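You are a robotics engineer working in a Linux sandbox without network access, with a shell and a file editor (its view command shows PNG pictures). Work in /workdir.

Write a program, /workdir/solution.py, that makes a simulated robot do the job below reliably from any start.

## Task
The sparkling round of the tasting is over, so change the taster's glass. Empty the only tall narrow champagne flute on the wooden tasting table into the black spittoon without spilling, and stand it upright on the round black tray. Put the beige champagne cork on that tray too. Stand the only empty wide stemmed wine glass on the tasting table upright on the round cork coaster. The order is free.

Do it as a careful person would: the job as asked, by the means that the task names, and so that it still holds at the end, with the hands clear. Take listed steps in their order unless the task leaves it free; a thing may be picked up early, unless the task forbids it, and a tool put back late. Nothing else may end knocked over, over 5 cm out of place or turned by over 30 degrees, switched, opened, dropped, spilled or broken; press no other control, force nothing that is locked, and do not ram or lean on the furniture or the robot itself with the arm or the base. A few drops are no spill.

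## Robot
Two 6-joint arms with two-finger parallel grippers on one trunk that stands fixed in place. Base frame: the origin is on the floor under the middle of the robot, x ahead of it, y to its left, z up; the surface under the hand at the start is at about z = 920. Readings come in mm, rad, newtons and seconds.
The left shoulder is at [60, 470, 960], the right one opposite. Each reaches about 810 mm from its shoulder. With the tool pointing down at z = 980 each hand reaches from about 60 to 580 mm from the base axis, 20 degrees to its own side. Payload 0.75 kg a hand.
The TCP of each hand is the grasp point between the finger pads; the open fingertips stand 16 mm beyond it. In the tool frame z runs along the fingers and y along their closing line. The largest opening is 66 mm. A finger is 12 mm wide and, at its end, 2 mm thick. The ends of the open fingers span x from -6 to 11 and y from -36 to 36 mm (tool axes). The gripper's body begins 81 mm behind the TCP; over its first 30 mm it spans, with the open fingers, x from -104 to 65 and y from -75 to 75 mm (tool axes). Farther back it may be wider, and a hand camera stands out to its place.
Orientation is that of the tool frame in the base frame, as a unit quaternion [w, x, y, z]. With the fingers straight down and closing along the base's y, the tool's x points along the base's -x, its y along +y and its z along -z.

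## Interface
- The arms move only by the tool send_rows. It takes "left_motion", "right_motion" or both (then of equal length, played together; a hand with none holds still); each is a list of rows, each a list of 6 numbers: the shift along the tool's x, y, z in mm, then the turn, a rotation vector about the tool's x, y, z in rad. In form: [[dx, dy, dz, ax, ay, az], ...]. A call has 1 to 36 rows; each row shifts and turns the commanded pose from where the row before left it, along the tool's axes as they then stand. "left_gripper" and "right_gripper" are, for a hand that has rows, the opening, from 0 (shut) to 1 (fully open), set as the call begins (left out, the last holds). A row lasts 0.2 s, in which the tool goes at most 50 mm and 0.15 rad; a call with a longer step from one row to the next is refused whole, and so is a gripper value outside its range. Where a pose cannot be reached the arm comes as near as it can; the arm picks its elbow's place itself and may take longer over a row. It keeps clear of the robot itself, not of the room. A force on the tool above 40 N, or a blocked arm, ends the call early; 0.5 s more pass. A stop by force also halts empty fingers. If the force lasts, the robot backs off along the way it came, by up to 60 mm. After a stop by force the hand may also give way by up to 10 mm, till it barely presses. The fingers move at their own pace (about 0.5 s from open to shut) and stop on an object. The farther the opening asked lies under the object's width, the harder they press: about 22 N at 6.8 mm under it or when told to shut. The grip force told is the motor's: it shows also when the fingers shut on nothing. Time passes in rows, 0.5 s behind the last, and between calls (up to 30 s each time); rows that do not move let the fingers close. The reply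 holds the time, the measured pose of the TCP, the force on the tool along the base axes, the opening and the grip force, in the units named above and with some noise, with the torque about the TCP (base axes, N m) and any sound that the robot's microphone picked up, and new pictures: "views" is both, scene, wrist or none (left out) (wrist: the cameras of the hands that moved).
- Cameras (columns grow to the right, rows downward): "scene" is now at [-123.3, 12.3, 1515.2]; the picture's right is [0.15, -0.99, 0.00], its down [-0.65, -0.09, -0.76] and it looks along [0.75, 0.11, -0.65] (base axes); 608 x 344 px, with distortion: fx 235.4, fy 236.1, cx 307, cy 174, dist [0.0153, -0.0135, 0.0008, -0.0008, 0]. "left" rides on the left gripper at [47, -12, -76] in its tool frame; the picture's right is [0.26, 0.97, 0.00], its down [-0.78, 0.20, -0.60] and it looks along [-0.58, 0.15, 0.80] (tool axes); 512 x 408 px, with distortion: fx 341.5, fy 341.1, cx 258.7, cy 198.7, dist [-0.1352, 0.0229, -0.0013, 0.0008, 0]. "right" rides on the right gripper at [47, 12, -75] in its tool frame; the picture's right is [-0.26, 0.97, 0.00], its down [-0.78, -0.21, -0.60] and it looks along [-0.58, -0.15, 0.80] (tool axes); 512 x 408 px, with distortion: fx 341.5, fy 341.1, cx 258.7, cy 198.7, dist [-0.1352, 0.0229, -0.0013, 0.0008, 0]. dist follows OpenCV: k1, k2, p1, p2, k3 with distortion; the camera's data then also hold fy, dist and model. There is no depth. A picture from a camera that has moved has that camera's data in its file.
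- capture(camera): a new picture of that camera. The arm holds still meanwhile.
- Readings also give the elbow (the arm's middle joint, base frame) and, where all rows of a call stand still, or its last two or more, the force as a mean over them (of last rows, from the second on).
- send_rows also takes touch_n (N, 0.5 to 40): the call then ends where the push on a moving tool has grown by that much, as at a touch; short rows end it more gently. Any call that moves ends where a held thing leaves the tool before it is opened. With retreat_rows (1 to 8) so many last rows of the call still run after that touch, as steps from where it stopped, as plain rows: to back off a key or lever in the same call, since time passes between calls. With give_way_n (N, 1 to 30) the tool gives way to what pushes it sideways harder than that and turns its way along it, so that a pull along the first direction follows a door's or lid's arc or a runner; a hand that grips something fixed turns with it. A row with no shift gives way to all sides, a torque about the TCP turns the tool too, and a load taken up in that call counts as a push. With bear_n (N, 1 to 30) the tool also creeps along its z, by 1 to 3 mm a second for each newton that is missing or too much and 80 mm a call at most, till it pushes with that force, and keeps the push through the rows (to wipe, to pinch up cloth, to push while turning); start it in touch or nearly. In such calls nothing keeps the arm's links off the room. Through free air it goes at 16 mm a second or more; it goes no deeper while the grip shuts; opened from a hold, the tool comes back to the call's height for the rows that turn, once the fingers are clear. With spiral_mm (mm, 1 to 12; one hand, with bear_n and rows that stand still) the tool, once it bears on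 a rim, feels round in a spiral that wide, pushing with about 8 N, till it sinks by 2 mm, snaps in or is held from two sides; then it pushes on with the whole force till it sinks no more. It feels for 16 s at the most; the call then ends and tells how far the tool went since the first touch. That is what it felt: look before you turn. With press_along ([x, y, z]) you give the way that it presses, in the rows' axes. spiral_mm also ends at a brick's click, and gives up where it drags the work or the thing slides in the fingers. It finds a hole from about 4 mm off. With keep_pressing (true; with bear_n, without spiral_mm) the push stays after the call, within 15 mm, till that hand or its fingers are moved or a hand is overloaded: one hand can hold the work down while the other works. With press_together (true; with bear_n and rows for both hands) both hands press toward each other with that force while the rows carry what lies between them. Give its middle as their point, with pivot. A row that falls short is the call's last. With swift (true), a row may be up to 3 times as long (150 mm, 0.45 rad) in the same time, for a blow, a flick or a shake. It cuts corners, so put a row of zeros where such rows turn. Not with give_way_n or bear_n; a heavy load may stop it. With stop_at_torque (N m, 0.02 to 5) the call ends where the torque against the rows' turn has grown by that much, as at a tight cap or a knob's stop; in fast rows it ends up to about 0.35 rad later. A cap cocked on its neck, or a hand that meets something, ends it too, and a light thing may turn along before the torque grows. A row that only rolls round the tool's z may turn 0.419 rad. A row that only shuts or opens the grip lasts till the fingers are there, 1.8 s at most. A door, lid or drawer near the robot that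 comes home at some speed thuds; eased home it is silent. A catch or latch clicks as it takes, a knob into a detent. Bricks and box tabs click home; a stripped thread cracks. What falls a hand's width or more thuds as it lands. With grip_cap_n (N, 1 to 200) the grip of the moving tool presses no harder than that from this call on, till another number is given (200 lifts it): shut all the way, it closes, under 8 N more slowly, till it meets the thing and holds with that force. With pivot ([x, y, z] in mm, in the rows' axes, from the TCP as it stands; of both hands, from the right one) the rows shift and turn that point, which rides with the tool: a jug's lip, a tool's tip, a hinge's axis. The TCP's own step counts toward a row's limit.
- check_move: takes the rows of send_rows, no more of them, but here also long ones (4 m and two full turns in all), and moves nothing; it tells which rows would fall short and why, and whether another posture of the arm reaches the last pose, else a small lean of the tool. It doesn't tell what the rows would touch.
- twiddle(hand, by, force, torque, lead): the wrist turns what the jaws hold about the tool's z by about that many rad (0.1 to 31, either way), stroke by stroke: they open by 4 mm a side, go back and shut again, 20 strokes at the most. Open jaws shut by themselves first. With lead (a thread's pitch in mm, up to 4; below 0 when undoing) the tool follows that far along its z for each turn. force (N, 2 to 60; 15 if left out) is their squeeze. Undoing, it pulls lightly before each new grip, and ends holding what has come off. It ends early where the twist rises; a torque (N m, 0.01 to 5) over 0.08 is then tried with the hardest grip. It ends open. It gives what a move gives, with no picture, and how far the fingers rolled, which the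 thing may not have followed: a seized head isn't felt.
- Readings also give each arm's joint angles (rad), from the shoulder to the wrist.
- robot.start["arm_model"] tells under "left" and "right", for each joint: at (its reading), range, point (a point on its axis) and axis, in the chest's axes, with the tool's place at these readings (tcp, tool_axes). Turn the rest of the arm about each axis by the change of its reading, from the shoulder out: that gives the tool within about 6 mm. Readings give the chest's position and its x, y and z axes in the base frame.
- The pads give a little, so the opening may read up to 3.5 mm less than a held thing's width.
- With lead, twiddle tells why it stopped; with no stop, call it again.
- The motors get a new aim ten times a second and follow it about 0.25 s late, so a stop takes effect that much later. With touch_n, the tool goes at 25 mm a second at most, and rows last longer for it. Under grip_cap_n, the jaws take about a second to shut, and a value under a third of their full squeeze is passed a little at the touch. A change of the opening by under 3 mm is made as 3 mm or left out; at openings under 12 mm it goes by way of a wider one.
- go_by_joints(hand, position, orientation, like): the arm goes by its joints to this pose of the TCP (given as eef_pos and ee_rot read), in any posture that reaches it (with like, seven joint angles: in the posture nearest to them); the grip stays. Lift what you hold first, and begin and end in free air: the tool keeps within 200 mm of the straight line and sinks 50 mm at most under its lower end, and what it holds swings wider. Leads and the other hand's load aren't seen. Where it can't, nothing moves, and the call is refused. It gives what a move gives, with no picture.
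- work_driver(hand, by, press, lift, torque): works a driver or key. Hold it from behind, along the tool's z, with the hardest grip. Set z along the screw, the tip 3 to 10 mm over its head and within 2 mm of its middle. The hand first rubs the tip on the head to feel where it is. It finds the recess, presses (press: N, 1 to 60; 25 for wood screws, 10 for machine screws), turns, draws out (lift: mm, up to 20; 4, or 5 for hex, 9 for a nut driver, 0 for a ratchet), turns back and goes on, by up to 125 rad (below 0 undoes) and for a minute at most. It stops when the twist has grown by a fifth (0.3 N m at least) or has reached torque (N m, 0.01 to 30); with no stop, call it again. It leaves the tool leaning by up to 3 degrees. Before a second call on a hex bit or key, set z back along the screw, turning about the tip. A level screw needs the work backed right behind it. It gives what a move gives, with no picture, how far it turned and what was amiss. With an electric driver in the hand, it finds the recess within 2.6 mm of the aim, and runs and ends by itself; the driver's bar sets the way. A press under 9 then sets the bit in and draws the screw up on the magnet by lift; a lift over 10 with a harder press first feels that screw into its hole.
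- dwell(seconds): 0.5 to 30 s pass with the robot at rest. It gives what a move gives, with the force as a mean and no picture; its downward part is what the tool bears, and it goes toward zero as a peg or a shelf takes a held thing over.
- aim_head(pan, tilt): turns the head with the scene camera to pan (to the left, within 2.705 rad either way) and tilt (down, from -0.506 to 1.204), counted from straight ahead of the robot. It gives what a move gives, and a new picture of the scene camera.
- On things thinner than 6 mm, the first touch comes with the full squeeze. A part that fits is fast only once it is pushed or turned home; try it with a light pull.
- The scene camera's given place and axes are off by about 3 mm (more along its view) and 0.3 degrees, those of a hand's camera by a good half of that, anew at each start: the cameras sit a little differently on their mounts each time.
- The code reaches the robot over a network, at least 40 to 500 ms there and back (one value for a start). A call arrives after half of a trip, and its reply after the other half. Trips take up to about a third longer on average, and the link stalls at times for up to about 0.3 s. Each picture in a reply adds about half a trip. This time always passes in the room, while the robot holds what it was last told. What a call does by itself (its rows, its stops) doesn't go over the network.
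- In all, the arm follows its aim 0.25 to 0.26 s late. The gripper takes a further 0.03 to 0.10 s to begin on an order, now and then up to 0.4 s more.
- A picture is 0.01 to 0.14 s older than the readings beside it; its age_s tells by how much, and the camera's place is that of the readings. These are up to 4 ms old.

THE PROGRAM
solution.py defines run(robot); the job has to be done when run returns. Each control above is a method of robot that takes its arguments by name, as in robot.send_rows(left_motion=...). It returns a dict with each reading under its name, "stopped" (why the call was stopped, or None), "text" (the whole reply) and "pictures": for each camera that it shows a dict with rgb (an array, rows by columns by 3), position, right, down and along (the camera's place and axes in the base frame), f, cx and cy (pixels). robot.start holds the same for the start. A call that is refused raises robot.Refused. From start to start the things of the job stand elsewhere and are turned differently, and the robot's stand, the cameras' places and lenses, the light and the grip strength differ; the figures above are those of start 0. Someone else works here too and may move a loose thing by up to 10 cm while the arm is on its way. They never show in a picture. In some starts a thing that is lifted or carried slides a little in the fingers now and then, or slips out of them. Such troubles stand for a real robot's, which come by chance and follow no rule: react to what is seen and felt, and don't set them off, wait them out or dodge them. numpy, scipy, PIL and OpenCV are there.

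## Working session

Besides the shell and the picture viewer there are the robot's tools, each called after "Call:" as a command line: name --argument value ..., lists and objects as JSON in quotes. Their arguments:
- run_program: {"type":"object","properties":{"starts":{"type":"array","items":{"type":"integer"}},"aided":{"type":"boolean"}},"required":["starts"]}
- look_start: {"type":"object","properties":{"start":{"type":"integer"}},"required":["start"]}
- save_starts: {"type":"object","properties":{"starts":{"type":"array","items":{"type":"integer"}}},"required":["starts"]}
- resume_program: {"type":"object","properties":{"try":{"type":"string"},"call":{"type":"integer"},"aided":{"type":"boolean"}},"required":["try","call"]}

Start 0 reads:
clock: 0.0
left_eef_pos: [300.4, 469.5, 1157.9]
left_ee_rot: [-0.003, -0.001, 1.0, 0.001]
left_wrist_force: [-0.2, 0.5, 0.2]
left_moment: [0.01, 0.04, -0.01]
left_width: 65.9
left_grip_force: 0.0
left_joint angles: [0.002, -0.335, 0.0, 1.585, -0.002, 1.901, 0.002]
left_elbow: [17.1, 470.1, 1262.9]
right_eef_pos: [300.6, -470.0, 1158.0]
right_ee_rot: [-0.003, -0.002, 1.0, 0.0]
right_wrist_force: [-0.4, 0.5, 0.0]
right_moment: [-0.01, -0.06, 0.0]
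right_width: 65.9
right_grip_force: 0.1
right_joint angles: [0.002, -0.335, 0.0, 1.585, -0.002, 1.901, -0.003]
right_elbow: [16.8, -470.0, 1263.0]
chest position: [-0.0, 0.2, 960.0]
chest axes: [[1.0, 0.0, 0.0], [0.0, 1.0, 0.0], [0.0, 0.0, 1.0]]
head pan, tilt: [0.147, 0.71]
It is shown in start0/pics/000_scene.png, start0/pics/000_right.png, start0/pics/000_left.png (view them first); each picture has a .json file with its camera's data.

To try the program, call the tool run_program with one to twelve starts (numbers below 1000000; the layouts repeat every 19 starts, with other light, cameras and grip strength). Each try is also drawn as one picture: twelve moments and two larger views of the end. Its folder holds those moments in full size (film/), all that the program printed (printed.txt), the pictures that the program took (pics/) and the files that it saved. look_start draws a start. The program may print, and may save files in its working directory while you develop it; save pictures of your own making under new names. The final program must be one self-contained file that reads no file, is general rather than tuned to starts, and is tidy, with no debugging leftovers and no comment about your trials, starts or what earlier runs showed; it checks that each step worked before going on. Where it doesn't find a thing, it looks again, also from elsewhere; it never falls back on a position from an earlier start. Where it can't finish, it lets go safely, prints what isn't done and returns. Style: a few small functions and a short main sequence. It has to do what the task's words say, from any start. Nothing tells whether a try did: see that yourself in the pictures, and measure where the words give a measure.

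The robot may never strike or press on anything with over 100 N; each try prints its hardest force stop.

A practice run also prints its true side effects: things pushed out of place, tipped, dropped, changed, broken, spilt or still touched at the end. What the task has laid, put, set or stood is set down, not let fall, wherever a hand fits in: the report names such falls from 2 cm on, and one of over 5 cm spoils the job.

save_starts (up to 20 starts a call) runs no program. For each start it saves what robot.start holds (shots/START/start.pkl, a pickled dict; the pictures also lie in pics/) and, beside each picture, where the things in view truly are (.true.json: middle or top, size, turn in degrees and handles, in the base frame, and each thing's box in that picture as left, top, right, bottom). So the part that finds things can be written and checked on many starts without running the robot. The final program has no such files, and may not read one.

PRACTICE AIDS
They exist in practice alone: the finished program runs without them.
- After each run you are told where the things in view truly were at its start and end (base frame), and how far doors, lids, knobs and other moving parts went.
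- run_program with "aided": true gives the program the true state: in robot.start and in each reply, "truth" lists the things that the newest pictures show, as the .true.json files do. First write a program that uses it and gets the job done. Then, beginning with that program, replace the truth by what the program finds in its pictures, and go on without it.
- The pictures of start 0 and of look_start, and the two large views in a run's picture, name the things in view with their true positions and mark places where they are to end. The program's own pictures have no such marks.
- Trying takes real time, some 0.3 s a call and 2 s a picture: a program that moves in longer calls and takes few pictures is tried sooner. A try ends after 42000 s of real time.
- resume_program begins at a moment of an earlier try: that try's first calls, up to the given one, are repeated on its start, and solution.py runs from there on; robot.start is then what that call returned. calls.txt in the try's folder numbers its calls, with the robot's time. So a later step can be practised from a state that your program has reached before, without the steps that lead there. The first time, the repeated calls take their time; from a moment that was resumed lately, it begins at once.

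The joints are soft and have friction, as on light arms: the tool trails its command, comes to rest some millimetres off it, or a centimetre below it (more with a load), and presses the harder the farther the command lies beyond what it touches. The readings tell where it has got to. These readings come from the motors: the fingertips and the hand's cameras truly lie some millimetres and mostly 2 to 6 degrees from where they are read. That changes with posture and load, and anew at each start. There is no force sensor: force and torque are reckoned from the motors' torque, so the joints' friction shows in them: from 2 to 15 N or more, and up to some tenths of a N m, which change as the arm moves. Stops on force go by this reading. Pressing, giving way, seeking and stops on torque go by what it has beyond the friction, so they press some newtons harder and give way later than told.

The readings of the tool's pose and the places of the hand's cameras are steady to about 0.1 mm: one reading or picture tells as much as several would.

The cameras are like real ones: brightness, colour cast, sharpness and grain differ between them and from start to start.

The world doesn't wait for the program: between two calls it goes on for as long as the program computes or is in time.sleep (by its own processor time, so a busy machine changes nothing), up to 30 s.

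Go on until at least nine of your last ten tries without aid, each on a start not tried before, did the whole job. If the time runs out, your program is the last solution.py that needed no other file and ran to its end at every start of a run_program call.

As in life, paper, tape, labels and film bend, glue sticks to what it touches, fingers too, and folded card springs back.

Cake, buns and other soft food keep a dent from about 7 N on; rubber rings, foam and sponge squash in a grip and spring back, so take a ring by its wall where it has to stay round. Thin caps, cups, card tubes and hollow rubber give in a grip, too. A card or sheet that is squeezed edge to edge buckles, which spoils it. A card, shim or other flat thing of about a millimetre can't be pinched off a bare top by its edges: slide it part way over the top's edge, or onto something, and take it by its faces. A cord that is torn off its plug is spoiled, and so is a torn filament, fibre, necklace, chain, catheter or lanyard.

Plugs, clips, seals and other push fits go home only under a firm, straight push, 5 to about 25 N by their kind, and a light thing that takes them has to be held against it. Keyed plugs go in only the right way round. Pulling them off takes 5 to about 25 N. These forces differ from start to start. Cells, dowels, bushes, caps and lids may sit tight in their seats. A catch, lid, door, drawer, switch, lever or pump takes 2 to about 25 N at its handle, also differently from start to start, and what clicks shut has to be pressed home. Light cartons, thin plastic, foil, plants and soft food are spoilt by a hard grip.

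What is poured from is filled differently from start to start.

```bash
cd /workdir; ls -laR . | head -50; cat start0/pics/*.json; nproc; free -g; python3 -c "import cv2, scipy, numpy; print(cv2.__version__, scipy.__version__, numpy.__version__)"; pip list 2>/dev/null
```

```text
.:
total 16
drwxr-xr-x  4 agent agent 4096 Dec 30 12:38 .
drwxr-xr-x 22 root  root  4096 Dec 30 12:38 ..
drwxr-xr-x  2 agent agent 4096 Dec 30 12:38 pics
drwxr-xr-x  3 agent agent 4096 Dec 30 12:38 start0

./pics:
total 8
drwxr-xr-x 2 agent agent 4096 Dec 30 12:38 .
drwxr-xr-x 4 agent agent 4096 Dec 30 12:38 ..

./start0:
total 12
drwxr-xr-x 3 agent agent 4096 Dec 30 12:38 .
drwxr-xr-x 4 agent agent 4096 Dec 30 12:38 ..
drwxr-xr-x 2 agent agent 4096 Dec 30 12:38 pics

./start0/pics:
total 852
drwxr-xr-x 2 agent agent   4096 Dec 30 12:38 .
drwxr-xr-x 3 agent agent   4096 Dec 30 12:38 ..
-rw-r--r-- 1 agent agent    273 Jan  1  1970 000_left.json
-rw-r--r-- 1 agent agent 267236 Jan  1  1970 000_left.png
-rw-r--r-- 1 agent agent    276 Jan  1  1970 000_right.json
-rw-r--r-- 1 agent agent 231515 Jan  1  1970 000_right.png
-rw-r--r-- 1 agent agent    275 Jan  1  1970 000_scene.json
-rw-r--r-- 1 agent agent 347703 Jan  1  1970 000_scene.png
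{"position": [253.8, 456.4, 1234.2], "right": [-0.2575, 0.9662, 0.0039], "down": [0.78, 0.2055, 0.5911], "along": [0.5704, 0.1553, -0.8066], "f": 341.5, "cx": 258.7, "cy": 198.7, "fy": 341.1, "dist": [-0.1352, 0.0229, -0.0013, 0.0008, 0], "model": "radial", "age_s": 0.088}{"position": [254.1, -458.1, 1234.1], "right": [0.2526, 0.9675, -0.0028], "down": [0.7812, -0.2022, 0.5906], "along": [0.571, -0.1514, -0.807], "f": 341.5, "cx": 258.7, "cy": 198.7, "fy": 341.1, "dist": [-0.1352, 0.0229, -0.0013, 0.0008, 0], "model": "radial", "age_s": 0.079}{"position": [-123.3, 12.3, 1515.2], "right": [0.1454, -0.9894, 0.0], "down": [-0.6457, -0.0949, -0.7577], "along": [0.7497, 0.1101, -0.6526], "f": 235.4, "cx": 307.0, "cy": 174.0, "fy": 236.1, "dist": [0.0153, -0.0135, 0.0008, -0.0008, 0], "model": "radial", "age_s": 0.091}2
               total        used        free      shared  buff/cache   available
Mem:               3           0           3           0           0           3
Swap:              0           0           0
4.12.0 1.16.1 2.3.5
```

View /workdir/start0/pics/000_scene.png

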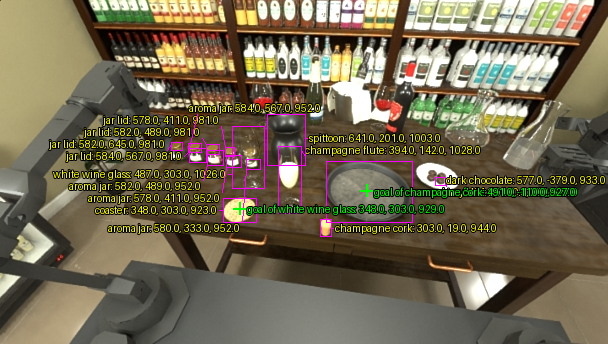

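View /workdir/start0/pics/000_right.png

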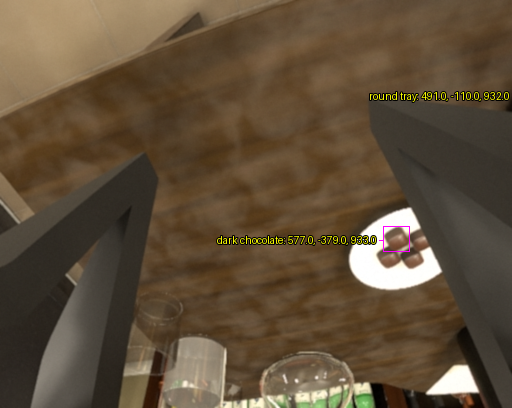

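View /workdir/start0/pics/000_left.png

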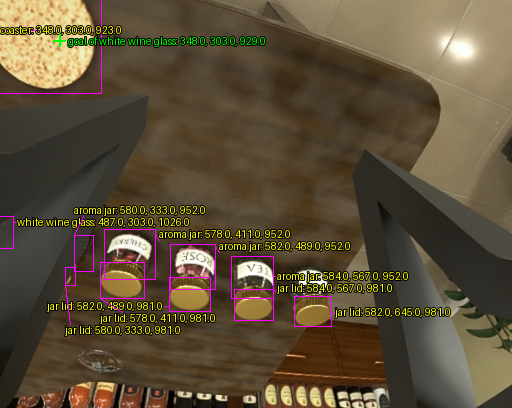

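Call:
save_starts --starts '[0,1,2,3,4,5,6,7,8,9,10,11,12,13,14,15,16,17,18]'

```text
shots/0: start.pkl, pics/000_scene.true.json, pics/000_right.true.json, pics/000_left.true.json
shots/1: start.pkl, pics/000_scene.true.json, pics/000_right.true.json, pics/000_left.true.json
shots/2: start.pkl, pics/000_scene.true.json, pics/000_right.true.json, pics/000_left.true.json
shots/3: start.pkl, pics/000_scene.true.json, pics/000_right.true.json, pics/000_left.true.json
shots/4: start.pkl, pics/000_scene.true.json, pics/000_right.true.json, pics/000_left.true.json
shots/5: start.pkl, pics/000_scene.true.json, pics/000_right.true.json, pics/000_left.true.json
shots/6: start.pkl, pics/000_scene.true.json, pics/000_right.true.json, pics/000_left.true.json
shots/7: start.pkl, pics/000_scene.true.json, pics/000_right.true.json, pics/000_left.true.json
shots/8: start.pkl, pics/000_scene.true.json, pics/000_right.true.json, pics/000_left.true.json
shots/9: start.pkl, pics/000_scene.true.json, pics/000_right.true.json, pics/000_left.true.json
shots/10: start.pkl, pics/000_scene.true.json, pics/000_right.true.json, pics/000_left.true.json
shots/11: start.pkl, pics/000_scene.true.json, pics/000_right.true.json, pics/000_left.true.json
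shots/12: start.pkl, pics/000_scene.true.json, pics/000_right.true.json, pics/000_left.true.json
shots/13: start.pkl, pics/000_scene.true.json, pics/000_right.true.json, pics/000_left.true.json
shots/14: start.pkl, pics/000_scene.true.json, pics/000_right.true.json, pics/000_left.true.json
shots/15: start.pkl, pics/000_scene.true.json, pics/000_right.true.json, pics/000_left.true.json
shots/16: start.pkl, pics/000_scene.true.json, pics/000_right.true.json, pics/000_left.true.json
shots/17: start.pkl, pics/000_scene.true.json, pics/000_right.true.json, pics/000_left.true.json
shots/18: start.pkl, pics/000_scene.true.json, pics/000_right.true.json, pics/000_left.true.json
```

```bash
cd /workdir; ls -R shots/0; cat shots/0/pics/000_scene.true.json; python3 -c "
import pickle
d=pickle.load(open('shots/0/start.pkl','rb'))
for k,v in d.items():
    if k=='pictures':
        for c,p in v.items():
            print(c,{a:(b if a!='rgb' else b.shape) for a,b in p.items()})
    else: print(k,':',v)
"
```

```text
shots/0:
pics
start.pkl

shots/0/pics:
000_left.json
000_left.png
000_left.true.json
000_right.json
000_right.png
000_right.true.json
000_scene.json
000_scene.png
000_scene.true.json
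{"time_s": 0.0, "things": [{"name": "champagne flute", "centre": [394.0, 142.0, 1028.0], "size": [68.0, 68.0, 217.0], "yaw": -23.0, "tilt": 0, "foot_top_z": [920.0, 1137.0], "box": [278, 146, 301, 213]}, {"name": "spittoon", "centre": [641.0, 201.0, 1003.0], "size": [144.0, 140.0, 167.0], "yaw": 77.0, "tilt": 0, "foot_top_z": [920.0, 1087.0], "box": [267, 114, 305, 165]}, {"name": "round tray", "centre": [491.0, -110.0, 932.0], "size": [290.0, 290.0, 24.0], "yaw": -90.0, "tilt": 0, "foot_top_z": [920.0, 944.0], "box": [326, 161, 412, 222]}, {"name": "champagne cork", "centre": [303.0, 19.0, 944.0], "size": [32.0, 32.0, 48.0], "yaw": -179.0, "tilt": 0, "foot_top_z": [920.0, 968.0], "box": [320, 219, 331, 236]}, {"name": "white wine glass", "centre": [487.0, 303.0, 1026.0], "size": [86.0, 84.0, 212.0], "yaw": 10.0, "tilt": 0, "foot_top_z": [920.0, 1132.0], "box": [232, 126, 264, 188]}, {"name": "coaster", "centre": [348.0, 303.0, 923.0], "size": [100.0, 100.0, 6.0], "yaw": 174.0, "tilt": 0, "foot_top_z": [920.0, 926.0], "box": [223, 198, 256, 222]}, {"name": "jar lid", "centre": [582.0, 489.0, 981.0], "size": [46.0, 46.0, 13.0], "yaw": -94.0, "tilt": 0, "foot_top_z": [974.0, 987.0], "box": [206, 144, 219, 154]}, {"name": "jar lid", "centre": [578.0, 411.0, 981.0], "size": [46.0, 46.0, 13.0], "yaw": -87.0, "tilt": 0, "foot_top_z": [974.0, 987.0], "box": [225, 147, 234, 156]}, {"name": "jar lid", "centre": [584.0, 567.0, 981.0], "size": [46.0, 46.0, 13.0], "yaw": -92.0, "tilt": 0, "foot_top_z": [974.0, 987.0], "box": [188, 143, 201, 152]}, {"name": "aroma jar", "centre": [582.0, 489.0, 952.0], "size": [54.0, 54.0, 64.0], "yaw": -94.0, "tilt": 0, "foot_top_z": [920.0, 984.0], "box": [207, 150, 223, 165]}, {"name": "aroma jar", "centre": [578.0, 411.0, 952.0], "size": [54.0, 54.0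, 64.0], "yaw": -87.0, "tilt": 0, "foot_top_z": [920.0, 984.0], "box": [226, 155, 241, 167]}, {"name": "jar lid", "centre": [580.0, 333.0, 981.0], "size": [46.0, 46.0, 13.0], "yaw": -96.0, "tilt": 0, "foot_top_z": [974.0, 987.0]}, {"name": "aroma jar", "centre": [584.0, 567.0, 952.0], "size": [54.0, 54.0, 64.0], "yaw": -92.0, "tilt": 0, "foot_top_z": [920.0, 984.0], "box": [189, 148, 206, 162]}, {"name": "dark chocolate", "centre": [577.0, -379.0, 933.0], "size": [27.0, 27.0, 17.0], "yaw": -157.0, "tilt": 0, "foot_top_z": [925.0, 942.0], "box": [435, 177, 445, 185]}, {"name": "jar lid", "centre": [582.0, 645.0, 981.0], "size": [46.0, 46.0, 13.0], "yaw": -101.0, "tilt": 0, "foot_top_z": [974.0, 987.0], "box": [171, 142, 182, 150]}, {"name": "aroma jar", "centre": [580.0, 333.0, 952.0], "size": [54.0, 54.0, 64.0], "yaw": -96.0, "tilt": 0, "foot_top_z": [920.0, 984.0], "box": [246, 159, 260, 169]}]}stopped : None
text : clock: 0.0
left_eef_pos: [300.4, 469.5, 1157.9]
left_ee_rot: [-0.003, -0.001, 1.0, 0.001]
left_wrist_force: [-0.2, 0.5, 0.2]
left_moment: [0.01, 0.04, -0.01]
left_width: 65.9
left_grip_force: 0.0
left_joint angles: [0.002, -0.335, 0.0, 1.585, -0.002, 1.901, 0.002]
left_elbow: [17.1, 470.1, 1262.9]
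right_eef_pos: [300.6, -470.0, 1158.0]
right_ee_rot: [-0.003, -0.002, 1.0, 0.0]
right_wrist_force: [-0.4, 0.5, 0.0]
right_moment: [-0.01, -0.06, 0.0]
right_width: 65.9
right_grip_force: 0.1
right_joint angles: [0.002, -0.335, 0.0, 1.585, -0.002, 1.901, -0.003]
right_elbow: [16.8, -470.0, 1263.0]
chest position: [-0.0, 0.2, 960.0]
chest axes: [[1.0, 0.0, 0.0], [0.0, 1.0, 0.0], [0.0, 0.0, 1.0]]
head pan, tilt: [0.147, 0.71]
clock : 0.0
left_eef_pos : [300.4, 469.5, 1157.9]
left_ee_rot : [-0.003, -0.001, 1.0, 0.001]
left_wrist_force : [-0.2, 0.5, 0.2]
left_moment : [0.01, 0.04, -0.01]
left_width : 65.9
left_grip_force : 0.0
left_joint angles : [0.002, -0.335, 0.0, 1.585, -0.002, 1.901, 0.002]
left_elbow : [17.1, 470.1, 1262.9]
right_eef_pos : [300.6, -470.0, 1158.0]
right_ee_rot : [-0.003, -0.002, 1.0, 0.0]
right_wrist_force : [-0.4, 0.5, 0.0]
right_moment : [-0.01, -0.06, 0.0]
right_width : 65.9
right_grip_force : 0.1
right_joint angles : [0.002, -0.335, 0.0, 1.585, -0.002, 1.901, -0.003]
right_elbow : [16.8, -470.0, 1263.0]
chest position : [-0.0, 0.2, 960.0]
chest axes : [[1.0, 0.0, 0.0], [0.0, 1.0, 0.0], [0.0, 0.0, 1.0]]
head pan, tilt : [0.147, 0.71]
scene {'position': array([-123.3,   12.3, 1515.2]), 'right': array([ 0.1454, -0.9894,  0.    ]), 'down': array([-0.6457, -0.0949, -0.7577]), 'along': array([ 0.7497,  0.1101, -0.6526]), 'f': 235.4, 'cx': 307.0, 'cy': 174.0, 'fy': 236.1, 'dist': array([ 0.0153, -0.0135,  0.0008, -0.0008,  0.    ]), 'model': 'radial', 'age_s': 0.091, 'rgb': (344, 608, 3)}
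right {'position': array([ 254.1, -458.1, 1234.1]), 'right': array([ 0.2526,  0.9675, -0.0028]), 'down': array([ 0.7812, -0.2022,  0.5906]), 'along': array([ 0.571 , -0.1514, -0.807 ]), 'f': 341.5, 'cx': 258.7, 'cy': 198.7, 'fy': 341.1, 'dist': array([-0.1352,  0.0229, -0.0013,  0.0008,  0.    ]), 'model': 'radial', 'age_s': 0.079, 'rgb': (408, 512, 3)}
left {'position': array([ 253.8,  456.4, 1234.2]), 'right': array([-0.2575,  0.9662,  0.0039]), 'down': array([0.78  , 0.2055, 0.5911]), 'along': array([ 0.5704,  0.1553, -0.8066]), 'f': 341.5, 'cx': 258.7, 'cy': 198.7, 'fy': 341.1, 'dist': array([-0.1352,  0.0229, -0.0013,  0.0008,  0.    ]), 'model': 'radial', 'age_s': 0.088, 'rgb': (408, 512, 3)}
arm_model : {'left': {'at': [0.00244, -0.3358, 0.0, 1.58511, -0.00175, 1.90049, 0.00209], 'range': [[-3.05433, 3.05433], [-1.81514, 1.22173], [0.0, 0.0], [0.03491, 3.10669], [-3.05433, 3.05433], [-1.8326, 2.19911], [-3.05433, 3.05433]], 'point': [[60.0, 470.0, -48.1], [60.0, 470.0, 0.0], [60.0, 470.0, 0.0], [17.4, 470.1, 302.9], [207.1, 469.6, 366.1], [302.0, 469.4, 397.7], [301.2, 469.6, 292.9]], 'axis': [[0.0, 0.0, -1.0], [0.0024, 1.0, 0.0], [0.0, 0.0, 0.0], [0.0024, 1.0, 0.0], [-0.9488, 0.0023, -0.316], [0.0019, 1.0, 0.0016], [0.0082, -0.0016, 1.0]], 'slides': [False, False, False, False, False, False, False], 'tcp': [300.4, 469.7, 197.9], 'tool_axes': [[-1.0, -0.0009, 0.0074], [-0.0009, 1.0, 0.0016], [-0.0074, 0.0016, -1.0]]}, 'right': {'at': [0.00087, -0.33545, 0.0, 1.58493, -0.00087, 1.90031, -0.00349], 'range': [[-3.05433, 3.05433], [-1.81514, 1.22173], [0.0, 0.0], [0.03491, 3.10669], [-3.05433, 3.05433], [-1.8326, 2.19911], [-3.05433, 3.05433]], 'point': [[60.0, -470.0, -48.0], [60.0, -470.0, 0.0], [60.0, -470.0, 0.0], [17.5, -470.0, 302.9], [207.3, -469.9, 366.0], [302.1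, -469.8, 397.6], [301.3, -469.9, 292.9]], 'axis': [[0.0, 0.0, 1.0], [-0.0009, 1.0, 0.0], [0.0, 0.0, 0.0], [-0.0009, 1.0, 0.0], [0.9489, 0.0009, 0.3157], [-0.0006, 1.0, -0.0009], [-0.0083, -0.0009, -1.0]], 'slides': [False, False, False, False, False, False, False], 'tcp': [300.6, -469.9, 197.9], 'tool_axes': [[-1.0, -0.0033, 0.0075], [-0.0033, 1.0, -0.0008], [-0.0075, -0.0009, -1.0]]}}
```

```bash
cd /workdir; cat > /tmp/ls.py <<'E'
import pickle, json, numpy as np
for s in range(19):
    d=pickle.load(open(f'shots/{s}/start.pkl','rb'))
    t=json.load(open(f'shots/{s}/pics/000_scene.true.json'))
    p=d['pictures']['scene']
    print('==',s, d['head pan, tilt'], p['position'], p['f'], d['left_eef_pos'], d['right_eef_pos'], d['chest position'])
    seen={}
    for c in ['scene','left','right']:
        for th in json.load(open(f'shots/{s}/pics/000_{c}.true.json'))['things']:
            seen[(th['name'],tuple(th['centre']))]=th
    for (n,c),th in seen.items():
        if n in('jar lid',): continue
        print('   ',n,c,th['size'],th['foot_top_z'])
E
python3 /tmp/ls.py
```

```text
== 0 [0.147, 0.71] [-123.3   12.3 1515.2] 235.4 [300.4, 469.5, 1157.9] [300.6, -470.0, 1158.0] [-0.0, 0.2, 960.0]
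    champagne flute (394.0, 142.0, 1028.0) [68.0, 68.0, 217.0] [920.0, 1137.0]
    spittoon (641.0, 201.0, 1003.0) [144.0, 140.0, 167.0] [920.0, 1087.0]
    round tray (491.0, -110.0, 932.0) [290.0, 290.0, 24.0] [920.0, 944.0]
    champagne cork (303.0, 19.0, 944.0) [32.0, 32.0, 48.0] [920.0, 968.0]
    white wine glass (487.0, 303.0, 1026.0) [86.0, 84.0, 212.0] [920.0, 1132.0]
    coaster (348.0, 303.0, 923.0) [100.0, 100.0, 6.0] [920.0, 926.0]
    aroma jar (582.0, 489.0, 952.0) [54.0, 54.0, 64.0] [920.0, 984.0]
    aroma jar (578.0, 411.0, 952.0) [54.0, 54.0, 64.0] [920.0, 984.0]
    aroma jar (584.0, 567.0, 952.0) [54.0, 54.0, 64.0] [920.0, 984.0]
    dark chocolate (577.0, -379.0, 933.0) [27.0, 27.0, 17.0] [925.0, 942.0]
    aroma jar (580.0, 333.0, 952.0) [54.0, 54.0, 64.0] [920.0, 984.0]
== 1 [0.122, 0.628] [-120.2   10.8 1522.3] 261.9 [300.1, 470.3, 1158.2] [301.0, -470.0, 1158.7] [0.1, -0.0, 960.1]
    champagne flute (395.0, 118.0, 1028.0) [68.0, 68.0, 217.0] [920.0, 1137.0]
    spittoon (612.0, 205.0, 1003.0) [144.0, 140.0, 167.0] [920.0, 1087.0]
    round tray (560.0, -107.0, 932.0) [290.0, 290.0, 24.0] [920.0, 944.0]
    champagne cork (305.0, 75.0, 944.0) [32.0, 32.0, 48.0] [920.0, 968.0]
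    white wine glass (459.0, 271.0, 1026.0) [86.0, 84.0, 212.0] [920.0, 1132.0]
    coaster (349.0, 230.0, 923.0) [100.0, 100.0, 6.0] [920.0, 926.0]
    aroma jar (582.0, 489.0, 952.0) [54.0, 54.0, 64.0] [920.0, 984.0]
    aroma jar (579.0, 411.0, 952.0) [54.0, 54.0, 64.0] [920.0, 984.0]
    aroma jar (585.0, 567.0, 952.0) [54.0, 54.0, 64.0] [920.0, 984.0]
    dark chocolate (578.0, -379.0, 933.0) [27.0, 27.0, 17.0] [925.0, 942.0]
    aroma jar (581.0, 333.0, 952.0) [54.0, 54.0, 64.0] [920.0, 984.0]
== 2 [0.332, 0.679] [-125.9   27.8 1517.9] 256.9 [300.1, 469.9, 1158.5] [300.6, -469.8, 1158.2] [-0.2, 0.0, 960.0]
    champagne flute (433.0, 197.0, 1028.0) [68.0, 68.0, 217.0] [920.0, 1137.0]
    spittoon (635.0, 204.0, 1003.0) [144.0, 140.0, 167.0] [920.0, 1087.0]
    round tray (403.0, -58.0, 932.0) [290.0, 290.0, 24.0] [920.0, 944.0]
    champagne cork (306.0, 169.0, 944.0) [32.0, 32.0, 48.0] [920.0, 968.0]
    white wine glass (424.0, 407.0, 1026.0) [86.0, 84.0, 212.0] [920.0, 1132.0]
    coaster (287.0, 273.0, 923.0) [100.0, 100.0, 6.0] [920.0, 926.0]
    aroma jar (560.0, 433.0, 952.0) [54.0, 54.0, 64.0] [920.0, 984.0]
    aroma jar (564.0, 511.0, 952.0) [54.0, 54.0, 64.0] [920.0, 984.0]
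    aroma jar (562.0, 355.0, 952.0) [54.0, 54.0, 64.0] [920.0, 984.0]
    aroma jar (566.0, 589.0, 952.0) [54.0, 54.0, 64.0] [920.0, 984.0]
    dark chocolate (559.0, -357.0, 933.0) [27.0, 27.0, 17.0] [925.0, 942.0]
== 3 [-0.066, 0.628] [-119.7   -5.8 1522.3] 238.4 [300.5, 470.1, 1158.1] [300.5, -470.4, 1158.8] [-0.0, -0.1, 960.0]
    champagne flute (337.0, 57.0, 1028.0) [68.0, 68.0, 217.0] [920.0, 1137.0]
    spittoon (505.0, 25.0, 1003.0) [144.0, 140.0, 167.0] [920.0, 1087.0]
    round tray (496.0, -255.0, 932.0) [290.0, 290.0, 24.0] [920.0, 944.0]
    champagne cork (361.0, -44.0, 944.0) [32.0, 32.0, 48.0] [920.0, 968.0]
    white wine glass (425.0, 258.0, 1026.0) [86.0, 84.0, 212.0] [920.0, 1132.0]
    coaster (290.0, 190.0, 923.0) [100.0, 100.0, 6.0] [920.0, 926.0]
    aroma jar (564.0, 498.0, 952.0) [54.0, 54.0, 64.0] [920.0, 984.0]
    aroma jar (566.0, 420.0, 952.0) [54.0, 54.0, 64.0] [920.0, 984.0]
    dark chocolate (559.0, -526.0, 933.0) [27.0, 27.0, 17.0] [925.0, 942.0]
    dark chocolate (571.0, -496.0, 933.0) [27.0, 27.0, 17.0] [925.0, 942.0]
    aroma jar (564.0, 342.0, 952.0) [54.0, 54.0, 64.0] [920.0, 984.0]
    small dish (580.0, -517.0, 930.0) [144.0, 140.0, 20.0] [920.0, 940.0]
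    dark chocolate (589.0, -538.0, 933.0) [27.0, 27.0, 17.0] [925.0, 942.0]
== 4 [0.323, 0.559] [-122.1   28.5 1528.4] 235.3 [300.6, 470.1, 1157.7] [300.3, -469.4, 1158.2] [-0.0, 0.1, 960.0]
    champagne flute (368.0, 220.0, 1028.0) [68.0, 68.0, 217.0] [920.0, 1137.0]
    spittoon (687.0, 243.0, 1003.0) [144.0, 140.0, 167.0] [920.0, 1087.0]
    round tray (515.0, -79.0, 932.0) [290.0, 290.0, 24.0] [920.0, 944.0]
    champagne cork (296.0, 41.0, 944.0) [32.0, 32.0, 48.0] [920.0, 968.0]
    white wine glass (495.0, 214.0, 1026.0) [86.0, 84.0, 212.0] [920.0, 1132.0]
    coaster (292.0, 384.0, 923.0) [100.0, 100.0, 6.0] [920.0, 926.0]
    aroma jar (560.0, 440.0, 952.0) [54.0, 54.0, 64.0] [920.0, 984.0]
    aroma jar (564.0, 518.0, 952.0) [54.0, 54.0, 64.0] [920.0, 984.0]
    aroma jar (562.0, 362.0, 952.0) [54.0, 54.0, 64.0] [920.0, 984.0]
    tumbler (570.0, -580.0, 966.0) [80.0, 78.0, 92.0] [920.0, 1012.0]
    aroma jar (566.0, 596.0, 952.0) [54.0, 54.0, 64.0] [920.0, 984.0]
    dark chocolate (559.0, -350.0, 933.0) [27.0, 27.0, 17.0] [925.0, 942.0]
== 5 [0.065, 0.756] [-124.5    5.3 1511.4] 242.7 [300.2, 469.8, 1157.9] [300.6, -469.6, 1158.2] [-0.0, 0.2, 959.9]
    champagne flute (418.0, 26.0, 1028.0) [68.0, 68.0, 217.0] [920.0, 1137.0]
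    spittoon (586.0, 116.0, 1003.0) [144.0, 140.0, 167.0] [920.0, 1087.0]
    round tray (473.0, -188.0, 932.0) [290.0, 290.0, 24.0] [920.0, 944.0]
    champagne cork (292.0, 34.0, 944.0) [32.0, 32.0, 48.0] [920.0, 968.0]
    white wine glass (430.0, 283.0, 1026.0) [86.0, 84.0, 212.0] [920.0, 1132.0]
    coaster (358.0, 146.0, 923.0) [100.0, 100.0, 6.0] [920.0, 926.0]
    aroma jar (566.0, 489.0, 952.0) [54.0, 54.0, 64.0] [920.0, 984.0]
    aroma jar (564.0, 411.0, 952.0) [54.0, 54.0, 64.0] [920.0, 984.0]
    dark chocolate (559.0, -457.0, 933.0) [27.0, 27.0, 17.0] [925.0, 942.0]
    aroma jar (564.0, 567.0, 952.0) [54.0, 54.0, 64.0] [920.0, 984.0]
    dark chocolate (571.0, -427.0, 933.0) [27.0, 27.0, 17.0] [925.0, 942.0]
    aroma jar (560.0, 333.0, 952.0) [54.0, 54.0, 64.0] [920.0, 984.0]
== 6 [-0.244, 0.681] [-123.9  -20.7 1517.7] 229.1 [300.5, 470.2, 1158.1] [300.4, -470.1, 1158.6] [-0.1, -0.1, 959.8]
    champagne flute (420.0, -55.0, 1028.0) [68.0, 68.0, 217.0] [920.0, 1137.0]
    spittoon (565.0, -109.0, 1003.0) [144.0, 140.0, 167.0] [920.0, 1087.0]
    round tray (439.0, -360.0, 932.0) [290.0, 290.0, 24.0] [920.0, 944.0]
    champagne cork (260.0, -244.0, 944.0) [32.0, 32.0, 48.0] [920.0, 968.0]
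    white wine glass (373.0, 140.0, 1026.0) [86.0, 84.0, 212.0] [920.0, 1132.0]
    coaster (297.0, -116.0, 923.0) [100.0, 100.0, 6.0] [920.0, 926.0]
    aroma jar (531.0, 395.0, 952.0) [54.0, 54.0, 64.0] [920.0, 984.0]
    aroma jar (533.0, 317.0, 952.0) [54.0, 54.0, 64.0] [920.0, 984.0]
    dark chocolate (538.0, -599.0, 933.0) [27.0, 27.0, 17.0] [925.0, 942.0]
    dark chocolate (526.0, -629.0, 933.0) [27.0, 27.0, 17.0] [925.0, 942.0]
    small dish (547.0, -620.0, 930.0) [144.0, 140.0, 20.0] [920.0, 940.0]
    dark chocolate (568.0, -611.0, 933.0) [27.0, 27.0, 17.0] [925.0, 942.0]
    dark chocolate (556.0, -641.0, 933.0) [27.0, 27.0, 17.0] [925.0, 942.0]
== 7 [-0.037, 0.665] [-120.8   -3.1 1519.2] 235.3 [300.4, 470.3, 1158.1] [300.4, -470.2, 1158.2] [0.1, -0.1, 960.0]
    champagne flute (432.0, 103.0, 1028.0) [68.0, 68.0, 217.0] [920.0, 1137.0]
    spittoon (598.0, 128.0, 1003.0) [144.0, 140.0, 167.0] [920.0, 1087.0]
    round tray (527.0, -141.0, 932.0) [290.0, 290.0, 24.0] [920.0, 944.0]
    champagne cork (307.0, 26.0, 944.0) [32.0, 32.0, 48.0] [920.0, 968.0]
    white wine glass (431.0, 289.0, 1026.0) [86.0, 84.0, 212.0] [920.0, 1132.0]
    coaster (305.0, 226.0, 923.0) [100.0, 100.0, 6.0] [920.0, 926.0]
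    aroma jar (564.0, 441.0, 952.0) [54.0, 54.0, 64.0] [920.0, 984.0]
    aroma jar (566.0, 519.0, 952.0) [54.0, 54.0, 64.0] [920.0, 984.0]
    dark chocolate (559.0, -427.0, 933.0) [27.0, 27.0, 17.0] [925.0, 942.0]
    aroma jar (560.0, 363.0, 952.0) [54.0, 54.0, 64.0] [920.0, 984.0]
    dark chocolate (571.0, -397.0, 933.0) [27.0, 27.0, 17.0] [925.0, 942.0]
    aroma jar (564.0, 597.0, 952.0) [54.0, 54.0, 64.0] [920.0, 984.0]
== 8 [0.255, 0.815] [-129.6   20.2 1506.7] 241.5 [300.1, 470.2, 1157.8] [300.2, -470.2, 1158.2] [-0.1, 0.0, 959.9]
    champagne flute (286.0, 46.0, 1028.0) [68.0, 68.0, 217.0] [920.0, 1137.0]
    spittoon (561.0, 76.0, 1003.0) [144.0, 140.0, 167.0] [920.0, 1087.0]
    round tray (505.0, -191.0, 932.0) [290.0, 290.0, 24.0] [920.0, 944.0]
    champagne cork (260.0, -105.0, 944.0) [32.0, 32.0, 48.0] [920.0, 968.0]
    white wine glass (408.0, 395.0, 1026.0) [86.0, 84.0, 212.0] [920.0, 1132.0]
    coaster (397.0, 162.0, 923.0) [100.0, 100.0, 6.0] [920.0, 926.0]
    aroma jar (564.0, 431.0, 952.0) [54.0, 54.0, 64.0] [920.0, 984.0]
    aroma jar (566.0, 509.0, 952.0) [54.0, 54.0, 64.0] [920.0, 984.0]
    dark chocolate (559.0, -437.0, 933.0) [27.0, 27.0, 17.0] [925.0, 942.0]
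    aroma jar (560.0, 353.0, 952.0) [54.0, 54.0, 64.0] [920.0, 984.0]
    dark chocolate (571.0, -407.0, 933.0) [27.0, 27.0, 17.0] [925.0, 942.0]
    aroma jar (564.0, 587.0, 952.0) [54.0, 54.0, 64.0] [920.0, 984.0]
== 9 [-0.435, 0.637] [-127.9  -36.7 1521.6] 283.5 [300.3, 469.8, 1158.6] [300.7, -470.0, 1158.7] [0.0, 0.1, 959.9]
    champagne flute (412.0, -190.0, 1028.0) [68.0, 68.0, 217.0] [920.0, 1137.0]
    spittoon (579.0, -156.0, 1003.0) [144.0, 140.0, 167.0] [920.0, 1087.0]
    round tray (536.0, -426.0, 932.0) [290.0, 290.0, 24.0] [920.0, 944.0]
    champagne cork (255.0, -464.0, 944.0) [32.0, 32.0, 48.0] [920.0, 968.0]
    white wine glass (448.0, 68.0, 1026.0) [86.0, 84.0, 212.0] [920.0, 1132.0]
    coaster (300.0, -123.0, 923.0) [100.0, 100.0, 6.0] [920.0, 926.0]
    aroma jar (564.0, 276.0, 952.0) [54.0, 54.0, 64.0] [920.0, 984.0]Traceback (most recent call last):
  File "/tmp/ls.py", line 13, in <module>
    print('   ',n,c,th['size'],th['foot_top_z'])
                    ~~^^^^^^^^
KeyError: 'size'
```

```bash
cd /workdir; mkdir -p v; cat > /tmp/m.py <<'E'
import pickle, cv2, numpy as np
ims=[]
for s in range(19):
    d=pickle.load(open(f'shots/{s}/start.pkl','rb'))
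    im=d['pictures']['scene']['rgb'][:,:,::-1].copy()
    cv2.putText(im,str(s),(5,330),0,0.8,(0,255,0),2)
    ims.append(im)
ims.append(ims[0]*0)
for k in range(0,20,4):
    g=np.vstack([np.hstack(ims[k:k+2]),np.hstack(ims[k+2:k+4])])
    cv2.imwrite(f'v/m{k//4}.png',cv2.resize(g,None,fx=1.5,fy=1.5,interpolation=cv2.INTER_CUBIC))
E
python3 /tmp/m.py
```

```text
(no output)
```

View /workdir/v/m0.png

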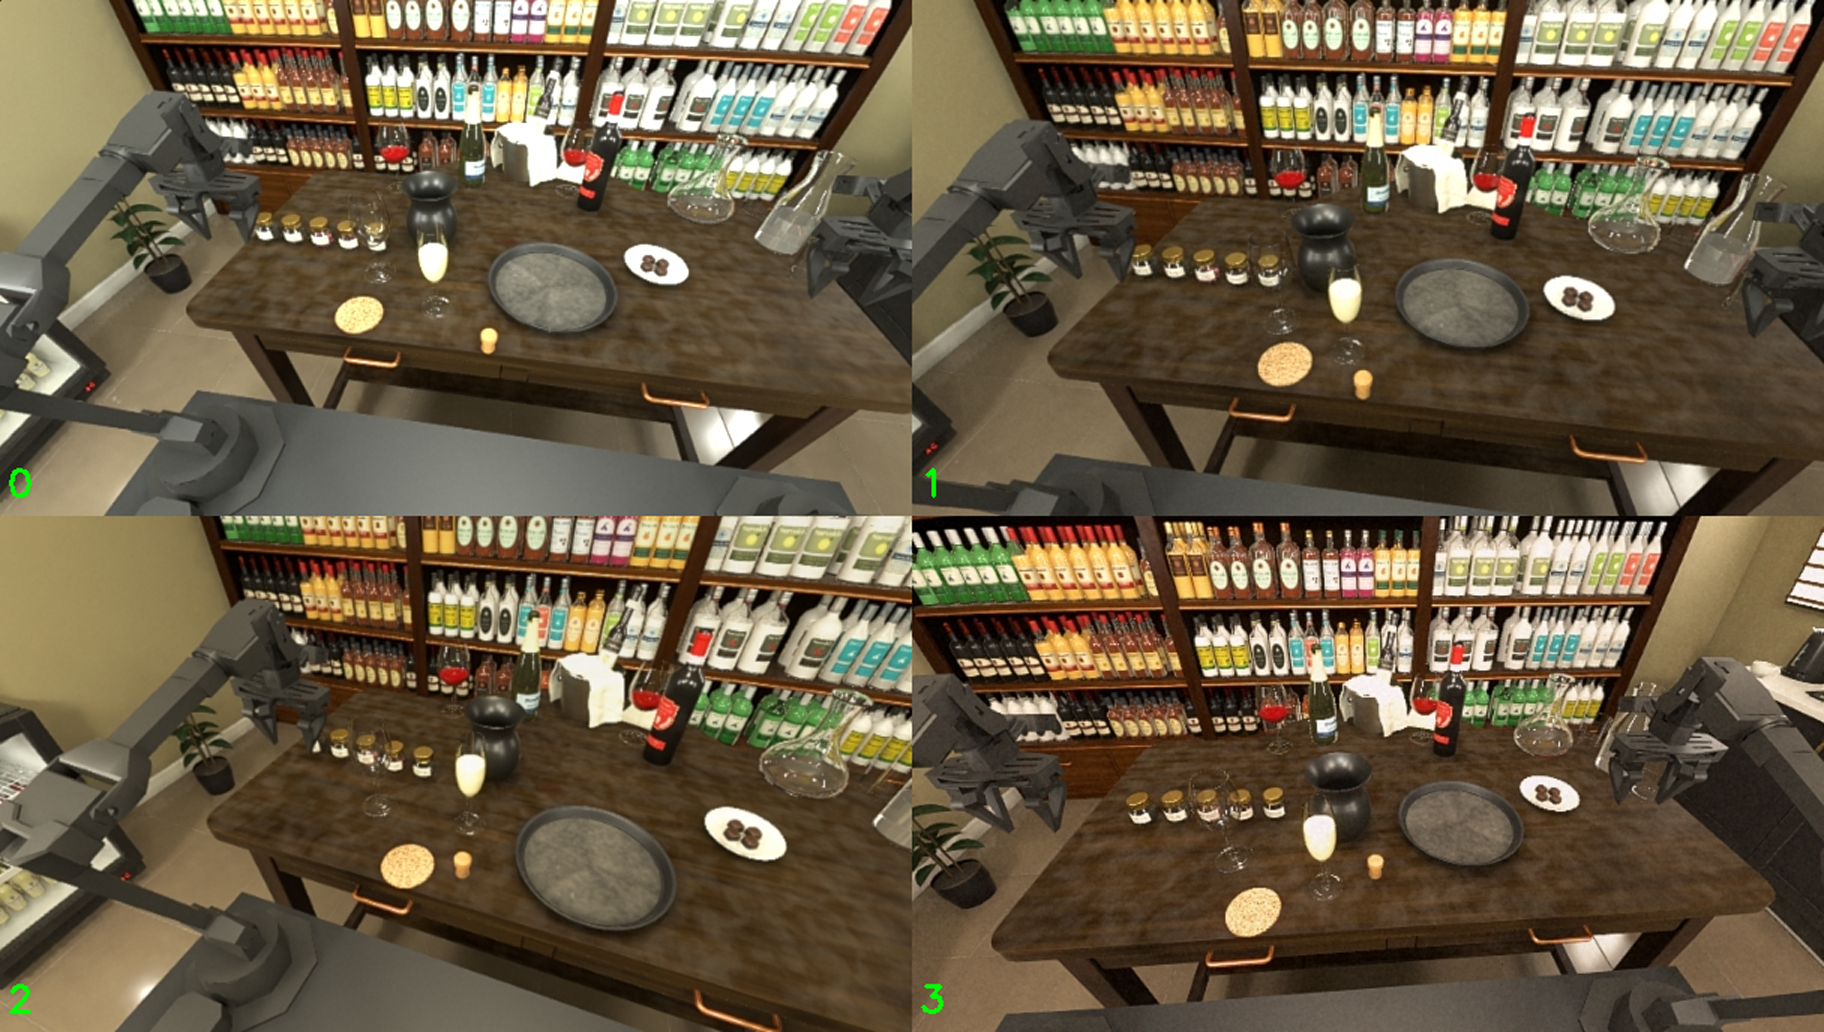

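```bash
cd /workdir; mkdir -p dev; cat > dev/common.py <<'E'
import pickle, json, numpy as np, os
KEY={'champagne flute':'flute','spittoon':'spit','round tray':'tray','champagne cork':'cork','white wine glass':'glass','coaster':'coaster'}
def load(s):
    return pickle.load(open(f'/workdir/shots/{s}/start.pkl','rb'))
def things(s):
    seen={}
    for c in ['scene','left','right']:
        for th in json.load(open(f'/workdir/shots/{s}/pics/000_{c}.true.json'))['things']:
            if 'centre' in th: seen[(th['name'],tuple(th['centre']))]=th
            else: seen[(th['name'],)]=th
    return list(seen.values())
def truth(s):
    return {KEY[t['name']]:np.array(t['centre']) for t in things(s) if t['name'] in KEY}
E
cat > /tmp/ls.py <<'E'
import sys; sys.path.insert(0,'/workdir/dev')
from common import *
import cv2
tiles=[]
for s in range(19):
    t=truth(s); d=load(s)
    print(s, d['head pan, tilt'], d['pictures']['scene']['f'], ' '.join(f"{k}({v[0]:.0f},{v[1]:.0f})" for k,v in sorted(t.items())), [ (x['name'],x.get('centre',x)) for x in things(s) if x['name'] not in KEY and x['name'] not in('jar lid','aroma jar','dark chocolate','small dish')])
    im=np.full((280,450,3),255,np.uint8)
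    P=lambda x,y:(int(225-y*0.32),int(270-x*0.32))
    col={'flute':(0,200,200),'spit':(0,0,0),'tray':(120,120,120),'cork':(0,120,255),'glass':(255,0,0),'coaster':(0,160,0)}
    for th in things(s):
        if 'size' not in th: continue
        cv2.circle(im,P(*th['centre'][:2]),int(th['size'][0]*.16),col.get(KEY.get(th['name']),(200,0,200)),2 if th['name'] in KEY else 1)
    for y in(470,-470): cv2.circle(im,P(60,y),6,(0,0,255),-1)
    cv2.putText(im,str(s),(5,25),0,0.8,(0,0,0),2); cv2.rectangle(im,(0,0),(449,279),(0,0,0))
    tiles.append(im)
tiles.append(tiles[0]*0)
cv2.imwrite('v/top.png',np.vstack([np.hstack(tiles[k:k+4]) for k in range(0,20,4)]))
E
python3 /tmp/ls.py
```

```text
0 [0.147, 0.71] 235.4 coaster(348,303) cork(303,19) flute(394,142) glass(487,303) spit(641,201) tray(491,-110) []
1 [0.122, 0.628] 261.9 coaster(349,230) cork(305,75) flute(395,118) glass(459,271) spit(612,205) tray(560,-107) []
2 [0.332, 0.679] 256.9 coaster(287,273) cork(306,169) flute(433,197) glass(424,407) spit(635,204) tray(403,-58) []
3 [-0.066, 0.628] 238.4 coaster(290,190) cork(361,-44) flute(337,57) glass(425,258) spit(505,25) tray(496,-255) []
4 [0.323, 0.559] 235.3 coaster(292,384) cork(296,41) flute(368,220) glass(495,214) spit(687,243) tray(515,-79) [('tumbler', [570.0, -580.0, 966.0])]
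5 [0.065, 0.756] 242.7 coaster(358,146) cork(292,34) flute(418,26) glass(430,283) spit(586,116) tray(473,-188) []
6 [-0.244, 0.681] 229.1 coaster(297,-116) cork(260,-244) flute(420,-55) glass(373,140) spit(565,-109) tray(439,-360) []
7 [-0.037, 0.665] 235.3 coaster(305,226) cork(307,26) flute(432,103) glass(431,289) spit(598,128) tray(527,-141) []
8 [0.255, 0.815] 241.5 coaster(397,162) cork(260,-105) flute(286,46) glass(408,395) spit(561,76) tray(505,-191) []
9 [-0.435, 0.637] 283.5 coaster(300,-123) cork(255,-464) flute(412,-190) glass(448,68) spit(579,-156) tray(536,-426) [('right table drawer', [464.0, -628.0, 799.0])]
10 [0.073, 0.625] 292.9 coaster(408,262) cork(418,94) flute(336,131) glass(363,390) spit(641,234) tray(473,-85) [('tumbler', [570.0, -580.0, 966.0])]
11 [0.209, 0.716] 284.8 coaster(281,206) cork(282,-11) flute(283,82) glass(384,343) spit(458,73) tray(506,-173) []
12 [-0.045, 0.709] 225.4 coaster(309,214) cork(282,56) flute(430,105) glass(412,386) spit(598,156) tray(496,-116) []
13 [0.103, 0.726] 236.3 coaster(320,97) cork(288,-176) flute(321,-26) glass(382,249) spit(534,53) tray(473,-241) []
14 [0.056, 0.63] 240.6 coaster(314,300) cork(320,94) flute(445,149) glass(452,413) spit(633,177) tray(573,-96) [('tumbler', [570.0, -580.0, 966.0])]
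15 [0.01, 0.654] 274.3 coaster(370,317) cork(317,-7) flute(352,185) glass(519,325) spit(649,157) tray(523,-120) []
16 [0.223, 0.621] 240.3 coaster(312,363) cork(266,131) flute(471,221) glass(450,346) spit(643,266) tray(487,-19) [('tumbler', [570.0, -580.0, 966.0])]
17 [0.14, 0.747] 239.0 coaster(285,290) cork(282,150) flute(389,155) glass(419,312) spit(584,261) tray(469,-65) []
18 [-0.253, 0.717] 290.2 coaster(289,21) cork(270,-129) flute(440,-124) glass(429,106) spit(622,-128) tray(526,-392) [('right table drawer', [464.0, -528.0, 799.0])]
```

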